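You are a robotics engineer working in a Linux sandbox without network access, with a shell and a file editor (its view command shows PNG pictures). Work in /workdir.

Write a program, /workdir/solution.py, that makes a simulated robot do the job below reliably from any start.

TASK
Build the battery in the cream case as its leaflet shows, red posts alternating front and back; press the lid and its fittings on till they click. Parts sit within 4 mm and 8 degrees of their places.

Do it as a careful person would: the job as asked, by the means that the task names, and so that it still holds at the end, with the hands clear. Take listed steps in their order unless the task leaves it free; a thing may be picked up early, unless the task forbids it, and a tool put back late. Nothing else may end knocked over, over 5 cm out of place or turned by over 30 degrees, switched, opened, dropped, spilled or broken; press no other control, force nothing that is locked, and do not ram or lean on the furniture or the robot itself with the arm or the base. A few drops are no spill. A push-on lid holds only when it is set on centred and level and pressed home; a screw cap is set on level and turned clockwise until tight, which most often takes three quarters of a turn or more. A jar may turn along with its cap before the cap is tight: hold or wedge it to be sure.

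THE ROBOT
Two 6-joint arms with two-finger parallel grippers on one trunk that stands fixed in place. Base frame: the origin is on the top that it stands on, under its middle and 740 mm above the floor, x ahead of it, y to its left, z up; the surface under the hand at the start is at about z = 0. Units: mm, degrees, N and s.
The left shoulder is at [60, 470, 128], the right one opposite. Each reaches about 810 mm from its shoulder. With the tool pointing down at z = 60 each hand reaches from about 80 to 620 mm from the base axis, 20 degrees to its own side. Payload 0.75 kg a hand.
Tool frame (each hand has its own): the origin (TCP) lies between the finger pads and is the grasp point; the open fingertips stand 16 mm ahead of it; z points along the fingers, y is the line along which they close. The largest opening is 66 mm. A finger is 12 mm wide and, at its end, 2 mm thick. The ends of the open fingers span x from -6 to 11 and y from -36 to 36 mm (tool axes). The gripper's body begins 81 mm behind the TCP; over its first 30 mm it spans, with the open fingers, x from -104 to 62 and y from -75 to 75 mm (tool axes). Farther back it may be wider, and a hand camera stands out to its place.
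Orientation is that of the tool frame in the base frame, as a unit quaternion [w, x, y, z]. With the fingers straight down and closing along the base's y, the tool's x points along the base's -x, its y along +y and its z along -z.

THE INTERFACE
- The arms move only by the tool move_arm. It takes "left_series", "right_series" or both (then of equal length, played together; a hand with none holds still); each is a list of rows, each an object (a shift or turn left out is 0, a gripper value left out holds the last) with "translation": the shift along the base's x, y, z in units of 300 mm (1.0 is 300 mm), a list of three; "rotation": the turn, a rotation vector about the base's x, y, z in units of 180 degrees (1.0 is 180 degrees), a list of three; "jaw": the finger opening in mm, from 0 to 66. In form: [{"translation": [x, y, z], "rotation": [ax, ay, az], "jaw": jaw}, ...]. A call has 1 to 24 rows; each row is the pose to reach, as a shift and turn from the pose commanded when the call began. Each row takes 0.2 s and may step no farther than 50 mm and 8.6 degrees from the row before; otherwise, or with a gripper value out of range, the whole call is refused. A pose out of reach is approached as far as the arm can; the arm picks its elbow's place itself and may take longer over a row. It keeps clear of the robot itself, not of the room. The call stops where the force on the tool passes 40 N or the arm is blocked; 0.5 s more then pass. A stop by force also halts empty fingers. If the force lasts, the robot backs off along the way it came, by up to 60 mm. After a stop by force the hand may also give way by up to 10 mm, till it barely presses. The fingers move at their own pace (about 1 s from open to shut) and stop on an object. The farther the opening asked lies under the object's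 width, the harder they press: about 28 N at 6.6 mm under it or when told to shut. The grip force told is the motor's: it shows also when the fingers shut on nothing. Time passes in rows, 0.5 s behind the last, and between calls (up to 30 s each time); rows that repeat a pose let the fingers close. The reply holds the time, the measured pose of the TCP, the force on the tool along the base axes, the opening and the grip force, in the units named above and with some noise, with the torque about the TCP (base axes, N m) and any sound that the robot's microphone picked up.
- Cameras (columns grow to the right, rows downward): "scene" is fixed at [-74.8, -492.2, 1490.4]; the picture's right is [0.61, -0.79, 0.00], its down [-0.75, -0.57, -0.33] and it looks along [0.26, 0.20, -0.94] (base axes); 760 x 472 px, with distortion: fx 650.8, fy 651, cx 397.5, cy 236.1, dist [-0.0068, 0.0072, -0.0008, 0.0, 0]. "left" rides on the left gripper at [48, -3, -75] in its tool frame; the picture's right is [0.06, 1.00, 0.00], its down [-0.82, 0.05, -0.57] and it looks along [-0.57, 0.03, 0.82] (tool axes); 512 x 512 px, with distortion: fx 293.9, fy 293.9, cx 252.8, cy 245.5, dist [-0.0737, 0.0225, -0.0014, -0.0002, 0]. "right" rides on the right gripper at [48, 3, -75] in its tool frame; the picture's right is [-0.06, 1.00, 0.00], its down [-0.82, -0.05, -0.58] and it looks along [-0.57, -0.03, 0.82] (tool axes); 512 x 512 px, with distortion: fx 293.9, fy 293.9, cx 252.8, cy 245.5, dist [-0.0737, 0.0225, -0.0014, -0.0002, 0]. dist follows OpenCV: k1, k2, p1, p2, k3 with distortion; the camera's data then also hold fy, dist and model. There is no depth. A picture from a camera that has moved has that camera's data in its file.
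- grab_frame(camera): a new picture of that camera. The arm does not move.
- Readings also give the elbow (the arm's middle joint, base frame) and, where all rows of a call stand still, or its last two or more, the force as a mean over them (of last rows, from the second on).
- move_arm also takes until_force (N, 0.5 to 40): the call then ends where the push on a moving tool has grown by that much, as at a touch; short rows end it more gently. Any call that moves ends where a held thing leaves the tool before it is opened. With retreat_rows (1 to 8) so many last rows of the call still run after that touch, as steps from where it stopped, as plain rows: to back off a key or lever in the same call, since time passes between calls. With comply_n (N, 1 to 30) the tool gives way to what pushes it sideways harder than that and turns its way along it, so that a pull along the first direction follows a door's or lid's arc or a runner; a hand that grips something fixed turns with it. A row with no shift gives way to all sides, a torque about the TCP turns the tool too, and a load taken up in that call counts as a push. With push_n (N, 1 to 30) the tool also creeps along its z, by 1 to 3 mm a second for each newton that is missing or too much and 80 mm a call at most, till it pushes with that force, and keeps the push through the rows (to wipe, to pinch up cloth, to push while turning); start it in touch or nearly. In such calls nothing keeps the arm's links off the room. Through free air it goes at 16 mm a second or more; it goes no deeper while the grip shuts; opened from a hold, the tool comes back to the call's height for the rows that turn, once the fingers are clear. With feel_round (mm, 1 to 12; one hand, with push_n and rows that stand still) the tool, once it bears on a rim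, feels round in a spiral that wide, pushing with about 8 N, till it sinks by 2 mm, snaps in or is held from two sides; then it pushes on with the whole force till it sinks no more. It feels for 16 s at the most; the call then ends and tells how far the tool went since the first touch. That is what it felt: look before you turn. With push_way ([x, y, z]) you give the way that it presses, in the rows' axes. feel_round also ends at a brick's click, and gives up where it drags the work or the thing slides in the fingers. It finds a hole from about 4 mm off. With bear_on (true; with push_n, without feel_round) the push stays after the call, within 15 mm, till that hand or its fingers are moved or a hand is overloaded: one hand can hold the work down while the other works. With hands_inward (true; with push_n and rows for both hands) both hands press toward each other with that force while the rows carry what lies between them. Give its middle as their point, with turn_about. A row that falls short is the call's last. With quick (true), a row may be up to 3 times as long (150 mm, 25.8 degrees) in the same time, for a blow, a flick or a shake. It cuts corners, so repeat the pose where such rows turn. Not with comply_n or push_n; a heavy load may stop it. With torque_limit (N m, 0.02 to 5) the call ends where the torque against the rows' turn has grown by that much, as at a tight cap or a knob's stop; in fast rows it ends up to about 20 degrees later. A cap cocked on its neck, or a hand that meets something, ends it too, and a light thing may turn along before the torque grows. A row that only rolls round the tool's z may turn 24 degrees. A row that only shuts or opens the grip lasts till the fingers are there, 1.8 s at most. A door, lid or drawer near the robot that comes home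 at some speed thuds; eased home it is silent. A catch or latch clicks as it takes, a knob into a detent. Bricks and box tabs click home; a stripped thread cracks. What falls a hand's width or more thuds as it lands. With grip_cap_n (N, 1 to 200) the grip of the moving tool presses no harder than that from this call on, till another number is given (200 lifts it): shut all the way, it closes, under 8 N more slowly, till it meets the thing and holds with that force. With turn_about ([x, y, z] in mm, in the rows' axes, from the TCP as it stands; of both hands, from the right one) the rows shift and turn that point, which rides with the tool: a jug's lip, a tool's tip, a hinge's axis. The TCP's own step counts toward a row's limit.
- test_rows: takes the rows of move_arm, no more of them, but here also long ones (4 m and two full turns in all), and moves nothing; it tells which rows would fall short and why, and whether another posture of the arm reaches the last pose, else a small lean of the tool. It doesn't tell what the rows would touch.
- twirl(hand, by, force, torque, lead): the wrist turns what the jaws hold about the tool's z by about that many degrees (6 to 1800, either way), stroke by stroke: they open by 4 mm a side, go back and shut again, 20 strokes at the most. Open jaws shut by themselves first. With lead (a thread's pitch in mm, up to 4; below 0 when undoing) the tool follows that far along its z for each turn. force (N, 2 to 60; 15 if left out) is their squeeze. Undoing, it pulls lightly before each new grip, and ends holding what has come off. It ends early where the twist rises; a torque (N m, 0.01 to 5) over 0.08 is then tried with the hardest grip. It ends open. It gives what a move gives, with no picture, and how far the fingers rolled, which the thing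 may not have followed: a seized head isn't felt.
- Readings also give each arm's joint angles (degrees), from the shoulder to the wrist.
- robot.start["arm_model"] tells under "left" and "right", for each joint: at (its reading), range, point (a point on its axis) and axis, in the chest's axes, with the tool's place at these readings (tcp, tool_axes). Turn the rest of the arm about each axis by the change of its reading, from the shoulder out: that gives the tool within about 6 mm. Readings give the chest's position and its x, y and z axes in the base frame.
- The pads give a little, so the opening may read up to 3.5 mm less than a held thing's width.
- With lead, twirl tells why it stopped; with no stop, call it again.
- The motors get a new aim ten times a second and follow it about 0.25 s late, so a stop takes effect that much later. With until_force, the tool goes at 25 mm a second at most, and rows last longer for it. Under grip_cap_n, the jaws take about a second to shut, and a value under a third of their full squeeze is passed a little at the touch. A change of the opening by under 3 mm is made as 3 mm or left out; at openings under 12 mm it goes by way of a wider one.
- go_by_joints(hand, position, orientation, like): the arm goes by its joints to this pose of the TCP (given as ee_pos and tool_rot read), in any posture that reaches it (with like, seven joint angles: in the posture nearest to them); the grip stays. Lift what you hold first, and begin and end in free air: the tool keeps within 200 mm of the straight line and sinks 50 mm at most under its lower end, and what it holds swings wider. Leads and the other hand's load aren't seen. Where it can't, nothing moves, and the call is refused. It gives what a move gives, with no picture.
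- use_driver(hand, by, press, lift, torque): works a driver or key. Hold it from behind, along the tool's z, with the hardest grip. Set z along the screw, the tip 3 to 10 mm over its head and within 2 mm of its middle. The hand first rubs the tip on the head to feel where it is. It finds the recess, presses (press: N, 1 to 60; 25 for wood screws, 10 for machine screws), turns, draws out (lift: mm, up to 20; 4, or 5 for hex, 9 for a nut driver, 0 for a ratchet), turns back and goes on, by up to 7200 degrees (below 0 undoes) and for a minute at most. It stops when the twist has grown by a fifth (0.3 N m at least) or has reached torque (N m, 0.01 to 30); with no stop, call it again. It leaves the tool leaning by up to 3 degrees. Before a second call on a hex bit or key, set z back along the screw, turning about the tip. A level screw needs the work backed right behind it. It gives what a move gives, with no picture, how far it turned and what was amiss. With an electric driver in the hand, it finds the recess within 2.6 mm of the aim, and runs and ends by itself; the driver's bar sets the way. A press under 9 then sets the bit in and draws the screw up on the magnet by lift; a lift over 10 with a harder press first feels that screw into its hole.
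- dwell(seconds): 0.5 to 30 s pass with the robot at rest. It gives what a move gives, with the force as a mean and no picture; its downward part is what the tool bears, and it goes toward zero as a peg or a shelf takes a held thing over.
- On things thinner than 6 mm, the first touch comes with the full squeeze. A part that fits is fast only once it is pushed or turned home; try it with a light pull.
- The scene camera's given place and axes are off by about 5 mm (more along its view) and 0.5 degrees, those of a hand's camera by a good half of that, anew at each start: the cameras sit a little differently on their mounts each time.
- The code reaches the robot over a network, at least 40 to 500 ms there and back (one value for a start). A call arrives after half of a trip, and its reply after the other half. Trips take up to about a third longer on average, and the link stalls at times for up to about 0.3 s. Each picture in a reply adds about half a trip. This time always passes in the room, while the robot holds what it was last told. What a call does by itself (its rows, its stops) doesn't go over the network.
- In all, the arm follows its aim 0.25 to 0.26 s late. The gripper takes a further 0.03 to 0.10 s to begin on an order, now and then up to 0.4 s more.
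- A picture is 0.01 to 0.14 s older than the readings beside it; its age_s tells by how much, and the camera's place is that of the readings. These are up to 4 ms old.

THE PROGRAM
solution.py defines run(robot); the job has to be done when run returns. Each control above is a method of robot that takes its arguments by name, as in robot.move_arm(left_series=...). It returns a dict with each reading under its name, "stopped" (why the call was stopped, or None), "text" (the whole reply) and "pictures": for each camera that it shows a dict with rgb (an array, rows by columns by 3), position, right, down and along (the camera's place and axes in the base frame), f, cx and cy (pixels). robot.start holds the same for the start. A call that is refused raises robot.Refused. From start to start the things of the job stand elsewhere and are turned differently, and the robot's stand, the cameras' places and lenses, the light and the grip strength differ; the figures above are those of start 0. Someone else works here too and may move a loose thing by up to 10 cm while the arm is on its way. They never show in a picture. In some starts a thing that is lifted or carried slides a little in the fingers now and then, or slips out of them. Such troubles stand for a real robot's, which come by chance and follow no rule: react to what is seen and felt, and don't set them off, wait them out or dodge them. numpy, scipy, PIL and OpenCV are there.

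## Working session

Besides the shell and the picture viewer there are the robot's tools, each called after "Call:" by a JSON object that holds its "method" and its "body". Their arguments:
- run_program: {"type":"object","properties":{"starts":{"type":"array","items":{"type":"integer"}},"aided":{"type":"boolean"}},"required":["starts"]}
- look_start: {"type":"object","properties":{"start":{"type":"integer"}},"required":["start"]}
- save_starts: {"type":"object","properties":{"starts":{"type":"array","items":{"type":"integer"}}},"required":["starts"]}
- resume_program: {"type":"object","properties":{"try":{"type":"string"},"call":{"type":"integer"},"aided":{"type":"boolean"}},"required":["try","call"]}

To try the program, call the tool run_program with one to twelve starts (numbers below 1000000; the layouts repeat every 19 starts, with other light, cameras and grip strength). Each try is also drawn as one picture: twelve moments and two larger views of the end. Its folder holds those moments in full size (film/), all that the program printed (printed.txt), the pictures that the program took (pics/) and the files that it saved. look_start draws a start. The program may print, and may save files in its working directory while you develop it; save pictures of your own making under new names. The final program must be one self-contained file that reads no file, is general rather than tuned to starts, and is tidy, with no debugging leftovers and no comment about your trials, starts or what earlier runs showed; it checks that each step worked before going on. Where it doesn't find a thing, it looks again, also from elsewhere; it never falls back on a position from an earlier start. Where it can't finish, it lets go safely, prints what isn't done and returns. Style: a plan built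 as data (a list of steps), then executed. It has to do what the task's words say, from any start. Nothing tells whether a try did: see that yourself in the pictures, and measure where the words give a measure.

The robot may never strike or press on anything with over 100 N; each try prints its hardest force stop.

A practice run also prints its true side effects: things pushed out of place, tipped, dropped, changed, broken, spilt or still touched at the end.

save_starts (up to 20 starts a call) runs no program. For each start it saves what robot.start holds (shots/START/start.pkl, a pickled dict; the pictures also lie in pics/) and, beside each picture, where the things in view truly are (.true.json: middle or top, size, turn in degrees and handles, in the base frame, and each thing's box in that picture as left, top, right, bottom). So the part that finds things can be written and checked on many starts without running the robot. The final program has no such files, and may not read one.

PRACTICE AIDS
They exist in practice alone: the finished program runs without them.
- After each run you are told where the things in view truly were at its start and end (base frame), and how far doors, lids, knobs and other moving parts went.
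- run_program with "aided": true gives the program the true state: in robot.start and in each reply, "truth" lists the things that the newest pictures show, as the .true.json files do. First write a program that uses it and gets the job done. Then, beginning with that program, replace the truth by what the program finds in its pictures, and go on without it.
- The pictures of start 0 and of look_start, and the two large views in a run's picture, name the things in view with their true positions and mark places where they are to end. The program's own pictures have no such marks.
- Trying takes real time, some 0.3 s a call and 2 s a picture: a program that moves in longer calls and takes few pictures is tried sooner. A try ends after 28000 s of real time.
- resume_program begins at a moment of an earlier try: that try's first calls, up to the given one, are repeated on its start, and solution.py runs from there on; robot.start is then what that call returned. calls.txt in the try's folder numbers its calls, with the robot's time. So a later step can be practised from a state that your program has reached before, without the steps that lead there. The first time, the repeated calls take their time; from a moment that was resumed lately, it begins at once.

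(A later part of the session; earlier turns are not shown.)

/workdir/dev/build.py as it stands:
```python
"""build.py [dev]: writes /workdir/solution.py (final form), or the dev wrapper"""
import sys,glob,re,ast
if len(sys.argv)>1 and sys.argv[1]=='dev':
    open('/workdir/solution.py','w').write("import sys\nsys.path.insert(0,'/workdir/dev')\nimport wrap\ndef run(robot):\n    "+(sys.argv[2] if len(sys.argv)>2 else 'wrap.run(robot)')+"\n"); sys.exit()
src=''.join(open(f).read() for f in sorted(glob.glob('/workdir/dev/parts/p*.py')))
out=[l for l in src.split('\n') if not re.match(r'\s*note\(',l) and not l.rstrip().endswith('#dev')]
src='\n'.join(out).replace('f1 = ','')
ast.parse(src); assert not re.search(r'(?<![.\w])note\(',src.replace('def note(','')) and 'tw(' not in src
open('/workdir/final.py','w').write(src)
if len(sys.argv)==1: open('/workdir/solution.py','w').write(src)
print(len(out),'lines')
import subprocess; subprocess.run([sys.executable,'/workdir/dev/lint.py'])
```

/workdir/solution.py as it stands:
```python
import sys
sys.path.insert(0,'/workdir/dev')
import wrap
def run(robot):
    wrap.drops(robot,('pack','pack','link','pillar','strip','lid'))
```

View /tmp/a.png

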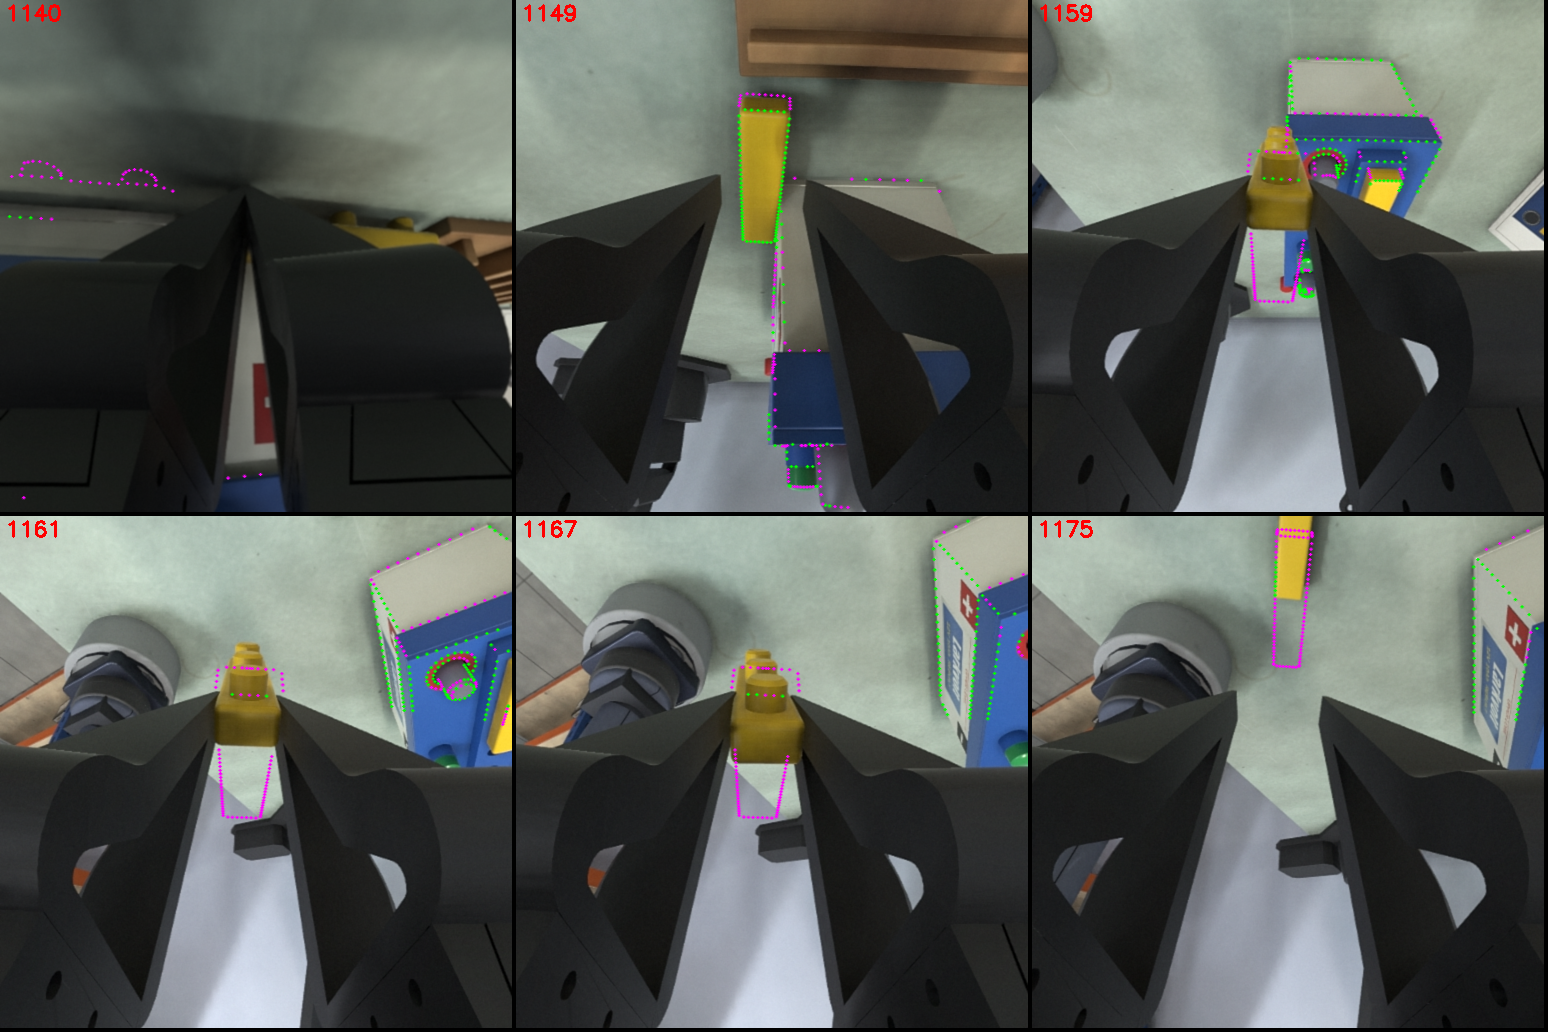

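```bash
cd /workdir/dev; cat parts/p7*
```

```text
# ---------------------------------------------------------------- picking and seating

HOME = {'left': pose(pointing(-20), (300, 400, 300)), 'right': pose(pointing(15), (330, -400, 270))}


class Slipped(Trouble):
    """The held part has left the fingers."""


class Plan:
    """A grip for a part: by which arm, the tool's pose in the part's frame, and what speaks against it.
    A fallen pack is taken by another hold at first, and turns between the pads from that."""

    def __init__(self, arm, grip, hold, cost):
        self.arm, self.grip, self.hold, self.first, self.cost = arm, grip, hold, hold, cost

    @property
    def rights(self):
        return self.first is not self.hold

    def arcs(self, T):
        """The joint angles by which the pack that lies at T is tipped up on its foot, and those that swing it upright."""
        first, last = self.first @ pose(p=PADS), self.hold @ pose(p=PADS)
        tools = [tipped(T, np.interp(share, (0, 1), (tilt_of(T), 20)), -2 * share) @ between(first, last, share) @ pose(p=-PADS)
                 for share in np.linspace(0, 1, 15)[1:]]
        return [self.arm.model.joints(tool) for tool in tools], self.arm.straight(tools[-1], tipped(T) @ self.hold, 9)


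class Hands:
    """Moves parts about without touching anything else."""

    def __init__(self, bench):
        self.bench = bench
        self.held = self.plan = self.origin = self.in_hand = None
        self.held_width = self.held_score = self.patience = 0

    @property
    def faults(self):
        """What may cut a step short: a trouble, a refused call, or a fit that cannot be reckoned."""
        return Trouble, self.bench.right.robot.Refused, ValueError

    def load_of(self, arm):
        return (self.held.kind, self.in_hand) if self.held and self.plan.arm is arm else ()

    def moving_points(self, width, kind=None, in_hand=None):
        points = hand_points(width)
        if kind is not None:
            load = apply(in_hand, KINDS[kind].points)
            points = np.vstack([points, np.c_[load, np.full(len(load), 4)]])
        return points

    def least_room(self, arm, path, points, obstacles):
        return min(min(room(points, arm.model.tool(q), obstacles).min(), arm.elbow_room(q)) for q in path)

    def is_free(self, arm, path, points, obstacles):
        return self.least_room(arm, path, points, obstacles) > 0

    def travel_height(self, kind=None, in_hand=None):
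        return self.bench.ceiling(self.held) + (16 if kind is None else max(np.linalg.norm(in_hand[:3, 3]) - 25 * (kind == 'pack'), 16))

    def raised(self, arm, T, height):
        """The pose lifted to a height and, where that is out of reach or near a wall, shifted into the arm's easy range."""
        up = shifted(T, z=max(height - T[2, 3], 0))
        outward = (up[:3, 3] - SHOULDER[arm.hand]) * (1, 1, 0)
        radius = np.linalg.norm(outward)
        for far in range(0, 210, 15):
            for turn in (180, 0, 50, -50, 130, -130, 90, -90)[:1 + 7 * bool(far)]:
                goal = shifted(up, *rz(np.radians(turn)) @ outward * far / radius)
                if np.hypot(*(goal[:3, 3] - SHOULDER[arm.hand])[:2]) > 205:
                    q = arm.model.joints(goal)
                    if q[2] > np.radians(57) and arm.elbow_room(q) > 8 and room(OPEN_HAND, goal, self.bench.fixtures).min() > 6:
                        return goal
        return up

    def travel(self, arm, T, jaw=None):
        """Goes through free air to T: directly, by a higher way, by way of the arm's home, or rolling the wrist first or last."""
        other = self.bench.other(arm)
        if apart(other.tool, HOME[other.hand])[0] > 40:
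            self.park(other)
        load = self.load_of(arm)
        points, obstacles = self.moving_points(max(arm.width, jaw or 0), *load), self.bench.obstacles(self.held)
        goal, home = arm.model.joints(T), arm.model.joints(HOME[arm.hand])
        high = [arm.model.joints(self.raised(arm, A, max(arm.tool[2, 3], T[2, 3]) + 50)) for A in (arm.tool, T)]
        middle = [np.r_[(arm.q[0] + goal[0]) / 2, home[1:5], q[5]] for q in (arm.q, goal)]
        by_home, best = [np.r_[home[:5], q[5]] for q in (arm.q, goal)], None
        rolled = [np.r_[high[0][:5], goal[5]]], [np.r_[high[1][:5], arm.q[5]]], [np.r_[3 * home[0], high[1][1:]]]
        for stops in ([], high, middle, by_home, *([high[0], *way, high[1]] for way in (middle, by_home, *rolled))):
            stops = [arm.q, *stops, goal]
            path = [q for a, b in zip(stops, stops[1:]) for q in arm.split(a, b)]
            least = self.least_room(arm, path, points, obstacles)
            if best is None or least > best[0]:
                best = least, path
            if least > min(5, self.least_room(arm, [arm.q, goal], points, obstacles) - 1):
                break
        arrived = best[0] > -4 and arm.follow(best[1], jaw)
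        if load:
            self.check_held()
        if not arrived:
            note('  travel', best[0], arm.reply['text'][-300:])
            raise Trouble('no free way for the %s arm' % arm.hand)

    def rise(self, arm, straight=35):
        """Lifts the hand, and what it holds, straight up and then out of the way. An outstretched arm with a load
        turns its shoulder before its elbow, since their friction together would be taken for a push."""
        load = self.load_of(arm)
        height = self.travel_height(*load)
        clear = min(arm.tool[2, 3] + straight, height)
        for _ in range(5):
            if arm.tool[2, 3] < height - 15:
                gap = max(clear - arm.tool[2, 3], 0)
                plumb = shifted(arm.tool, z=gap)
                up = plumb if load and abs(plumb[2, 1]) < .15 and from_trunk(plumb) > 24 else backed(arm.tool, gap)
                lift, away = arm.straight(arm.tool, up, 15), arm.straight(up, self.raised(arm, up, height))
                if lift[-1][2] < np.radians(36 + 17 * arm.load):
                    away = [np.r_[away[-1][0], away[-1][1] - .01, lift[-1][2], away[-1][3:]], away[-1]]
                arm.follow(lift + away)
            if load:
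                self.check_held()
        if arm.tool[2, 3] < height - 30:
            raise Trouble('the %s hand is stuck' % arm.hand)
        if arm.adrift:
            before = arm.tool #dev
            arm.anchor(forward(arm.hand, arm.aim))
            note('  anchor jump', tw(inv(before) @ arm.tool), arm.reply['time'])

    def park(self, arm):
        self.rise(arm)
        points = self.moving_points(arm.width)
        goal = arm.model.joints(HOME[arm.hand])
        path = arm.split(arm.q, goal)
        if not self.is_free(arm, path, points, self.bench.obstacles()):
            path = arm.split(arm.q, np.r_[goal[:5], arm.q[5]])
            path += arm.split(path[-1], goal)
        arm.follow(path)

    def stance(self, arm, T, width, obstacles):
        """What speaks against having the tool at T: a strained posture or little room."""
        cost = strain(arm, T)
        if np.isfinite(cost):
            points = hand_points(width)
            left = room(points, T, obstacles)
            cost += np.inf if min(left.min(), from_trunk(T)) < 0 else (1 - left[points[:, 2] < -5].min() / 12).clip(0) ** 2 * 2
            cost += max(17 - from_trunk(T), 0) / 5
        return cost + strain(arm, shifted(T, z=35)) / 3 if np.isfinite(cost) else cost

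    def way_in(self, arm, T, height, gap=35):
        up = backed(T, gap)
        top = self.raised(arm, up, height)
        return top, arm.straight(top, up, 25), arm.straight(up, T, 12)

    def grips(self, arm, part, grips, rest=UPRIGHT):
        """All grips that this arm could take of a part where it lies so as to set it down resting thus, the best first."""
        obstacles, plans = self.bench.obstacles(part), []
        for grip in grips:
            for hold, cost in (item for item in grip.holds if min(tilt_of(rest @ item[0]), tilt_of(part.T @ item[0])) > 125):
                cost += self.stance(arm, part.T @ hold, grip.opening + 2, obstacles)
                cost += sum(np.allclose(hold, tried) for tried in part.tried) ** 2 / 2
                if np.isfinite(cost):
                    plans.append(Plan(arm, grip, hold, cost + .1 * abs(arm.model.joints(part.T @ hold)[5] - arm.q[5])))
        return sorted(plans, key=lambda plan: plan.cost)

    def can_go(self, arm, T, width, kind, in_hand, obstacles, gap=35):
        """Whether the way down to T and back is free, with and without the part."""
        top, upper, lower = self.way_in(arm, T, self.travel_height(kind, in_hand), gap)
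        return (np.isfinite(strain(arm, top))
                and self.is_free(arm, lower, hand_points(width), obstacles)
                and self.is_free(arm, [arm.model.joints(top)] + upper, self.moving_points(width, kind, in_hand), obstacles)
                and (from_trunk(T) > 28 or arm.allows(arm.split(arm.q, upper[0]) + upper + lower)))

    def seatings(self, arm, part, in_hand, width, step):
        """The turns in which a held part could go to its seat, the best first. With a pack, the fingertips dip into its cell."""
        base, dip, found = self.bench.base(step), 14 if part.kind == 'pack' else 1.2, []
        obstacles = [(shape, shifted(T, z=-dip * (shape is base.shape)), span) for shape, T, span in self.bench.obstacles(part)]
        for turn in KINDS[part.kind].turns:
            seat = step.seat @ place(yaw=turn)
            T = base.T @ seat @ inv(in_hand)
            cost = self.stance(arm, T, min(width + 7, 62), obstacles) + strain(arm, shifted(T, z=step.depth + 10)) / 3
            if np.isfinite(cost):
                under_camera = apply(inv(base.T) @ T, (65, 0, 0))
                found.append((cost + max(abs(under_camera[0]) - 70, 0) / 25 + max(abs(under_camera[1]) - 40, 0) / 50, seat))
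        return sorted(found, key=lambda item: item[0])

    def plan_for_seat(self, part, step):
        """The best grip by which the right arm can both lift the part and seat it."""
        arm, options = self.bench.right, []
        for plan in self.grips(arm, part, KINDS[part.kind].grips)[:12]:
            for cost, seat in self.seatings(arm, part, inv(plan.hold), plan.grip.width, step)[:1]:
                options.append((plan.cost + cost, plan, seat))
        for _, plan, seat in sorted(options, key=lambda item: item[0]):
            if self.can_go(arm, part.T @ plan.hold, plan.grip.opening, part.kind, inv(plan.hold), self.bench.obstacles(part)):
                return plan
        return None

    def see_held(self, arm, view, mm=.7, degrees=.8, margin=.06):
        """Finds the held part between the fingers anew; it may have slid or turned there. A new pose has to
        fit the picture better than the known one by the margin. A small part's turn is judged only where no
        margin is needed, before a plain background; elsewhere a round part is taken to slide only up or down."""
        self.check_held()
        shape, guess, plumb = self.held.shape, arm.tool @ self.in_hand, KINDS[self.held.kind].round and margin
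        pads = inv(self.in_hand) @ pose(ry(np.arctan2(-arm.tool[2, 0], -arm.tool[2, 2])), PADS)
        others, turns = self.bench.neighbours(guess, [view], self.held), arm.load or not margin
        known = refine([view], shape, guess, spread(.03, .03), others, widths=(1,))
        fit = refine([view], shape, guess, carried(spread((.15 if plumb else mm, mm, mm), degrees if turns else .2), pads), others)
        good = max(.5, self.held_score - .12)
        for pitch in (0, -14, 14, -28, 28) if self.held.kind == 'pack' else (0,):
            if fit.score < good:
                start = guess @ pads @ pose(ry(np.radians(pitch))) @ inv(pads)
                doubt = carried(spread((.15 if plumb else 4, 1, 5), (2, 7, 2) if turns else .2), pads)
                wider = locate([view], shape, start, doubt, others, good + .05)
                fit = wider if wider.score > fit.score + .08 else fit
        if fit.score > max(.3, known.score + margin):
            note('  held %.2f -> %.2f' % (known.score, fit.score), tw(inv(arm.tool) @ fit.T @ inv(self.in_hand)))
            self.in_hand, self.held_score = inv(arm.tool) @ fit.T, fit.score
        self.held.T = arm.tool @ self.in_hand
        return fit

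    def landings(self, arm, part, in_hand, width, rest):
        """Poses on bare mat, within the reach of this arm and the right one, in which the part could be set down."""
        kind, obstacles = KINDS[part.kind], self.bench.obstacles(part)
        radius = np.hypot(*apply(rest, kind.points)[:, :2].T).max()
        ring = np.array([(r * np.cos(a), r * np.sin(a), 8, 14) for r in np.linspace(0, radius, 5) for a in np.arange(0, 6.2, .3)])
        spots = self.bench.spots[(self.bench.spots[:, 2] > radius + 5) & (self.bench.spots[:, 1] < self.bench.tape), :2]
        awkward = np.max([abs(np.hypot(*(spots - SHOULDER[hand][:2]).T) - 350) for hand in (arm.hand, 'right')], 0)
        awkward += .15 * np.hypot(*(spots - part.T[:2, 3]).T)
        chosen, found, parts = [], [], [other.solid for other in self.bench.known(part) + [self.bench.case]]
        for spot in spots[np.argsort(awkward)]:
            if len(chosen) < 24 and all(np.hypot(*(spot - other)) > 30 for other in chosen) and room(ring, place(*spot), parts).min() > 0:
                chosen.append(spot)
                poses = [place(*spot, 0, yaw) @ rest for yaw in range(0, 360, 30)]
                costs = [self.stance(arm, T @ inv(in_hand), width, obstacles) for T in poses]
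                found += [(costs[i], poses[i]) for i in np.argsort(costs)[:1 if kind.round and rest is UPRIGHT else 12]]
        return sorted((item for item in found if np.isfinite(item[0])), key=lambda item: item[0])

    def rightings(self, arm, part):
        """The ways to take a fallen pack by its straps from above and tip it upright."""
        lies, obstacles, found = part.T, self.bench.obstacles(part), []
        part.T = upright = tipped(lies)
        plans, part.T = self.grips(arm, part, KINDS['pack'].grips), lies
        for plan in plans:
            turns = [(upright @ plan.hold)[:3, :3] @ ry(np.radians(lean)) for lean in range(-40, 41, 10)]
            tools = [pose(R, apply(lies, (0, 0, 85)) - R @ PADS) for R in turns]
            costs = [self.stance(arm, T, 68, obstacles) + (180 - tilt_of(T)) ** 2 / 400 + max(112 - tilt_of(inv(lies) @ T), 0) ** 2 / 50
                     if tilt_of(inv(lies) @ T) > 88 else np.inf for T in tools]
            T = tools[np.argmin(costs)]
            plan.first, plan.cost = inv(lies) @ T, plan.cost + min(costs)
            if (np.isfinite(plan.cost) and self.can_go(arm, T, 66, None, None, obstacles)
                    and self.can_go(arm, upright @ plan.hold, 66, 'pack', inv(plan.hold), obstacles)
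                    and all(self.is_free(arm, arc[1:], hand_points(60), obstacles) for arc in plan.arcs(lies))):
                found.append(plan)
        return found

    def takings(self, part, rest=UPRIGHT):
        """All ways in which either arm could take a part, the best first."""
< truncated lines 256-280 >
    def plan_turning(self, part, step):
        """A relay of a small fallen part to a place and a rest from which it can be stood up; if need be, it is
        first moved as it lies."""
        kind, origin = KINDS[part.kind], part.T
        for (moved, turned), turn in itertools.product(((0, 1), (1, 0), (1, 1)), kind.turns if kind.small and tilt_of(origin) > 45 else ()):
            part.T = origin @ place(yaw=turn)
            relay = self.plan_relay(part, step, rests=[shifted(part.T, *-part.middle[:2])] * moved + kind.falls[:turned] + [UPRIGHT])
            if relay:
                return relay
        part.T = origin
        return None

    def slides(self, part):
        """The rows of poses by which a fallen pack could slide freely to a bare place, the shortest first."""
        origin, others, body = part.T, self.bench.obstacles(part)[1:], KINDS['pack'].body(4)
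        flat = place(yaw=yaw_of(tipped(origin))) @ lying(ry, -90 * np.sign(origin[2, 0]), 13.5, 52)
        middle, least = part.middle, room(body, origin, others).clip(None, 0) - 1
        moves = itertools.product((0, 35, 65, 100, 140, 185), range(0, 360, 30), (0, -35, 35, -70, 70))
        for far, way, turn in sorted((move for move in moves if move[0] or not move[1]), key=lambda move: move[0] + abs(move[2]))[1:]:
            goal = place(*(middle + rz(np.radians(way)) @ (far, 0, 0))[:2], 0, turn) @ flat
            poses = [between(origin, goal, share) for share in np.linspace(0, 1, (far + abs(turn)) // 10 + 1)[1:]]
            swept = np.vstack([apply(T, body[:, :3]) for T in (poses[::-3] if middle[2] < 16 else poses[-1:])])
            swept = swept[part.shape.distance(apply(inv(origin), swept)) > 12]
            if all((room(body, T, others) > least).all() for T in poses[::-1]) and self.bench.is_bare(swept):
                yield poses

    def plan_tow(self, part, step):
        """A grip at its posts by which a fallen pack is slid to where it can be stood up, or at least nearer."""
        origin, others, options = part.T, self.bench.obstacles(part), []
        plans = [plan for arm in (self.bench.right, self.bench.left) for plan in self.grips(arm, part, TOWING * bool(part.on_face), origin)[:10]
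                 if self.can_go(arm, origin @ plan.hold, plan.grip.opening, None, None, others)]
        for poses in self.slides(part) if plans else ():
            part.T = poses[-1]
            gain = np.subtract(*(np.linalg.norm(apply(T, (0, 0, 52)) - SHOULDER['right']) for T in (origin, part.T)))
            after, part.T = [plan.cost for plan in self.takings(part)] + [50 - gain / 10] * bool(gain > 60), origin
            costs = [plan.cost + self.stance(plan.arm, poses[-1] @ plan.hold, plan.grip.opening, others) for plan in plans if after]
            for cost, plan in sorted(zip(costs, plans), key=lambda item: item[0])[:3]:
                path, width = [plan.arm.model.joints(T @ plan.hold) for T in poses], plan.grip.opening
                if (np.isfinite(cost) and self.is_free(plan.arm, path, hand_points(width), others)
                        and self.can_go(plan.arm, poses[-1] @ plan.hold, width, None, None, others)):
                    cramped = -room(KINDS['pack'].body(14), poses[-1], others[1:]).min().clip(None, 0)
                    options.append((cost + after[0] + (len(poses) + cramped) / 4, plan, poses))
                    break
            if sum(option[0] < 25 for option in options) == 6:
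                break
        return functools.partial(self.tow, part, *min(options, key=lambda item: item[0])[1:]) if options else None

    def strokes(self, arm, part, way, far):
        """The pairs of poses between which the shut fingers could slide a part that far, the best first. A link is
        drawn by a corner of the fingertips in its leading hole; other parts are pushed from behind, the lid at its ridge."""
        hand, others, found, by_hole = hand_points(0), self.bench.obstacles(part), [], part.kind == 'link' and tilt_of(part.T) < 20
        hole = apply(part.T, (np.copysign(14, part.T[:3, 0] @ (way + (.1, 0, 0))), 0, 8))
        x, y, z = part.middle
        for yaw, lean, roll in itertools.product(range(0, 360, 15), (-35, -22, 0, 22, 35), range(-30, 31, 15)):
            R = pointing(yaw_of(part.T) + yaw, lean) @ rx(np.radians(roll))
            if by_hole:
                A = pose(R, hole - R @ (TIPS - (3 * np.sign(R[2, 0]), 0, 0)))
            else:
                A = pose(R, (x, y, max(3, (z - 9) * part.on_face, 30 * (part.kind == 'lid')) + abs(R[2, :2]) @ (5.75, 2)) - R @ TIPS)
                while (gap := room(hand, A, [part.solid]).min()) < 2:
                    A = shifted(A, *(gap - 4) * way)
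            B, cost = shifted(A, *way * (far + 5)), self.stance(arm, A, 0, others) + 9 * (by_hole and not lean)
            if np.isfinite(cost):
                found.append((cost + self.stance(arm, B, 0, others) + (abs(lean) + abs(roll)) / 30, A, B))
        return [(A, B) for cost, A, B in sorted(found, key=lambda item: item[0]) if np.isfinite(cost)]

    def plan_push(self, part, step):
        """A stroke of the shut fingers that slides a part out of a corner without setting it rolling."""
        arms, origin, others, options = (self.bench.right, self.bench.left), part.T, self.bench.obstacles(part), []
        body = KINDS[step.kind].body(1.5)
        least = room(body, shifted(origin, z=5), others).clip(None, 0) - .1
        axes = origin[:3, 2 * (KINDS[part.kind].round and tilt_of(origin) > 45):3].T
        for way in (side * np.r_[axis[:2], 0] / np.hypot(*axis[:2]) for axis in axes if abs(axis[2]) < .6 for side in (-1, 1)):
            for far in (30, 45, 60, 85, 110):
                if any((room(body, shifted(origin, *way * mm + (0, 0, 5)), others) < least).any() for mm in range(12, far + 8, 5)):
                    break
                part.T = shifted(origin, *way * far)
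                after = [plan.cost for plan in self.takings(part, part.T if KINDS[part.kind].small else UPRIGHT)]
                after += [20 + plan.cost for arm in arms for plan in self.grips(arm, part, TOWING * bool(part.on_face), part.T)]
                options += [(cost + far / 30, way, far) for cost in after[:1] if part.middle[0] > 20 and part.middle[1] < self.bench.tape]
                part.T = origin
        for (_, way, far), arm in itertools.product(sorted(options, key=lambda item: item[0]), arms):
            for A, B in self.strokes(arm, part, way, far)[:10]:
                if self.is_free(arm, arm.straight(A, B, 10), hand_points(0), others) and all(self.can_go(arm, T, 0, None, None, others) for T in (A, B)):
                    return functools.partial(self.push, arm, part, A, B)
        return None

    def plan_clearing(self, part, step):
        """A relay of the loose neighbour that keeps the fingers from this part."""
        for other in sorted(self.bench.loose(), key=lambda other: np.inf if other.lost else np.linalg.norm(other.middle - part.middle))[1:5]:
            if other is not self.bench.case and not other.lost:
                other.lost = True
                helps = any(planner(part, step) for planner in (self.plan_for_seat, self.plan_relay, self.plan_tow, self.plan_push))
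                other.lost = False
                relay = helps and self.plan_relay(other, None, part)
                if relay:
                    return relay
        return None

    def plan_remedy(self, parts, step):
        """The simplest move after which one of these parts is easier to take."""
        for planner, part in itertools.product((self.plan_relay, self.plan_turning, self.plan_tow, self.plan_push, self.plan_clearing), parts):
            self.patience = 30
            if remedy := planner(part, step):
                return remedy
        return None

    def reach(self, part, plan):
        """Brings the open fingers down round a part, looking on the way where it is."""
        arm, views, seen = plan.arm, [], False
        part.tried.append(plan.hold)
        top, upper, lower = self.way_in(arm, part.T @ plan.first, self.travel_height())
        self.travel(arm, top, plan.grip.opening)
        if not arm.allows(upper + lower):
            part.tried += [plan.hold] * 3
            raise Trouble('the %s arm cannot get down to the %s' % (arm.hand, part.kind))
        for gap, pace in ((39.5, 30), (1.5, 12)):
            views.append(arm.look())
            seen = self.bench.confirm(part, views, 2 if seen else 5)
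            T = part.T @ shifted(plan.first, z=5 * part.on_face)
            if gap < 20:
                arm.settle(backed(T, 20), PADS, 1.6, 3)
            if not arm.line(backed(T, gap), pace) or (arm.tool[2, 3] > T[2, 3] + gap + 6 and arm.reply[arm.hand + '_wrist_force'][2] > 12):
                part.tried.append(plan.hold)
                raise Trouble('something is in the way of the fingers')
        arm.settle(part.T @ plan.first, PADS)
        self.bench.confirm(part, views[1:] * bool(part.on_face) + [arm.look()], 1.5)

    def pick(self, part, plan):
        arm, grip = plan.arm, plan.grip
        self.reach(part, plan)
        self.in_hand = inv(arm.tool) @ part.T
        width = arm.jaws(0, 11 if plan.rights else 200)
        if not .82 * grip.width - 1.5 < width < grip.width + 2.5 + 3 * plan.rights:
            arm.jaws(grip.opening)
            self.bench.lose(part)
            raise Trouble('the fingers shut to %.0f mm on the %s' % (width, part.kind))
        self.held, self.held_width, self.plan, self.origin = part, grip.width, plan, part.T
        for arc in plan.arcs(part.T) if plan.rights else ():
            arm.follow(arc, free=False)
            self.in_hand = inv(plan.hold)
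            self.check_held()
            arm.look(2) #dev
            arm.jaws(0)
        self.in_hand[1, 3], self.held_score, arm.load = inv(plan.hold)[1, 3], 0., KINDS[part.kind].load
        self.rise(arm)
        self.see_held(arm, arm.look(2), 1.2, (2, 2 if arm.load else .8, 2), 0)

    def check_held(self):
        """Checks by the fingers' opening that the part is still held. One that they have caught again by a
        thinner spot is taken to hang from its top."""
        part, arm = self.held, self.plan.arm
        if 'left the tool' in arm.reply['text'] or 3 < arm.width < .6 * self.held_width:
            arm.send([arm.aim] * 6, 0)
        if arm.width < .6 * self.held_width:
            part.T = arm.tool @ self.in_hand
            if arm.width > 3:
                fall = apply(part.T, KINDS[part.kind].points)[:, 2].max() - apply(arm.tool, PADS)[2] - 5
                self.in_hand, self.held_width = inv(arm.tool) @ shifted(part.T, z=-max(fall, 0)), arm.width
                raise Trouble('the %s has slid in the fingers' % part.kind)
            part.lost, self.held, arm.load = True, None, 0.
            raise Slipped('the %s slipped out of the fingers' % part.kind)

    def release(self, arm, width):
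        self.held.T = arm.tool @ self.in_hand
        self.held, arm.load = None, 0.
        arm.jaws(width)
        self.rise(arm)

    def free_landing(self, wanted):
        """The wanted landing or, where the hand has no room there as the part is now held, one a little askew or
        elsewhere; at the worst, one where the part is let go as it hangs."""
        arm, part, kind, width = self.plan.arm, self.held, KINDS[self.held.kind], self.plan.grip.opening
        hanging, slip = pose(pointing() @ self.in_hand[:3, :3]), self.plan.hold @ self.in_hand
        askew = [shifted(T @ slip, z=kind.lowest(T) - kind.lowest(T @ slip)) for T in wanted if apart(slip, UPRIGHT)[1] < 7]
        rests = kind.falls[0] if wanted and tilt_of(wanted[0]) > 45 else UPRIGHT, shifted(hanging, z=-kind.lowest(hanging))
        others = (T for rest in rests for _, T in self.landings(arm, part, shifted(self.in_hand, z=3), width + 2, rest)[:20])
        for landing in itertools.chain(wanted, askew, others):
            T = shifted(landing @ inv(self.in_hand), z=5)
            if np.isfinite(strain(arm, T)) and self.can_go(arm, T, width, part.kind, self.in_hand, self.bench.obstacles(part)):
                note('  landing', not wanted or landing is not wanted[0], tw(landing))
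                return landing
        raise Trouble('there is no room to set the %s down' % part.kind)

    def set_down(self, *wanted):
        arm, part, landing = self.plan.arm, self.held, self.free_landing(wanted)
        for _ in range(3):
            self.travel(arm, self.way_in(arm, landing @ inv(self.in_hand), self.travel_height(part.kind, self.in_hand))[0])
            self.see_held(arm, arm.look(2))
            before, landing = landing, self.free_landing([landing])
            if landing is before:
                break
        if not all(arm.line(backed(landing @ inv(self.in_hand), gap), 25) for gap in (35, 15)):
            raise Trouble('something is in the way of the %s' % part.kind)
        self.see_held(arm, arm.look(2))
        arm.line(shifted(landing @ inv(self.in_hand), z=-1.5), 6, free=False)
        self.release(arm, self.plan.grip.opening)
        self.bench.ground()
        self.bench.confirm(part, [arm.look()], 3)

    def relay(self, part, plan, landing):
        note('  relay', part.kind, tw(part.T), plan.arm.hand, plan.grip.width, round(tilt_of(plan.hold)), tw(landing))
        self.pick(part, plan)
        self.set_down(landing)

    def tow(self, part, plan, poses):
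        arm = plan.arm
        note('  tow', tw(part.T), arm.hand, plan.grip.width, round(tilt_of(plan.hold)), round(tilt_of(part.T @ plan.hold)), tw(poses[-1]))
        self.reach(part, plan)
        arm.jaws(0)
        arm.follow([arm.model.joints(T @ plan.hold) for T in poses], free=False)
        arm.look() #dev
        part.T = arm.tool @ inv(plan.hold)
        arm.jaws(plan.grip.opening)
        self.rise(arm)
        self.bench.confirm(part, [arm.look()], 9)

    def push(self, arm, part, A, B):
        note('  push', part.kind, tw(part.T), A[:3, 3], B[:3, 3], tilt_of(A))
        self.travel(arm, self.way_in(arm, A, self.travel_height())[0], 40)
        before = part.T
        self.bench.confirm(part, [arm.look()], 3)
        A, B = (shifted(T, *(part.T - before)[:2, 3]) for T in (A, B))
        arm.jaws(0)
        for T in (backed(A, 35), shifted(A, z=6)):
            if not arm.line(T, 15):
                raise Trouble('something is in the way of the fingers')
            arm.settle(T, TIPS)
        arm.sink(TIPS, 6)
        arm.look() #dev
        arm.line(B, 6, free=False)
        arm.look() #dev
        self.rise(arm)
        arm.jaws(40)
        part.T = shifted(part.T, *.85 * (B - A)[:2, 3])
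        self.bench.confirm(part, [arm.look()], 9)

    def put_back(self):
        """Sets the held part down where it stood or, if that was no firm stand, on a bare spot."""
        self.rise(self.plan.arm)
        self.set_down(*[self.origin] * bool(tilt_of(self.origin) < 3 and self.origin[2, 3] < 20))
```

```bash
cd /workdir/dev; python3 build.py; wc -l ../solution.py; head -30 ../solution.py; grep -n "note(\|#dev\|open(" ../solution.py | head
```

```text
unused local plan_tow step
2402 lines
2401 ../solution.py
import functools
import heapq
import itertools

import cv2
import numpy as np
from scipy.spatial.transform import Rotation


# ---------------------------------------------------------------- rigid motions

def rx(a):
    c, s = np.cos(a), np.sin(a)
    return np.array([[1, 0, 0], [0, c, -s], [0, s, c]])


def ry(a):
    c, s = np.cos(a), np.sin(a)
    return np.array([[c, 0, s], [0, 1, 0], [-s, 0, c]])


def rz(a):
    c, s = np.cos(a), np.sin(a)
    return np.array([[c, -s, 0], [s, c, 0], [0, 0, 1]])


def pose(R=None, p=(0, 0, 0)):
    T = np.eye(4)
    T[:3, 3] = p
    if R is not None:
506:        self.note(robot.start)
509:    def note(self, reply):
531:        self.note(self.robot.go_by_joints(hand=self.hand, position=T[:3, 3].tolist(), orientation=turn.tolist()))
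560:        self.note(self.robot.move_arm(**{self.hand + '_series': rows}, **options))
```

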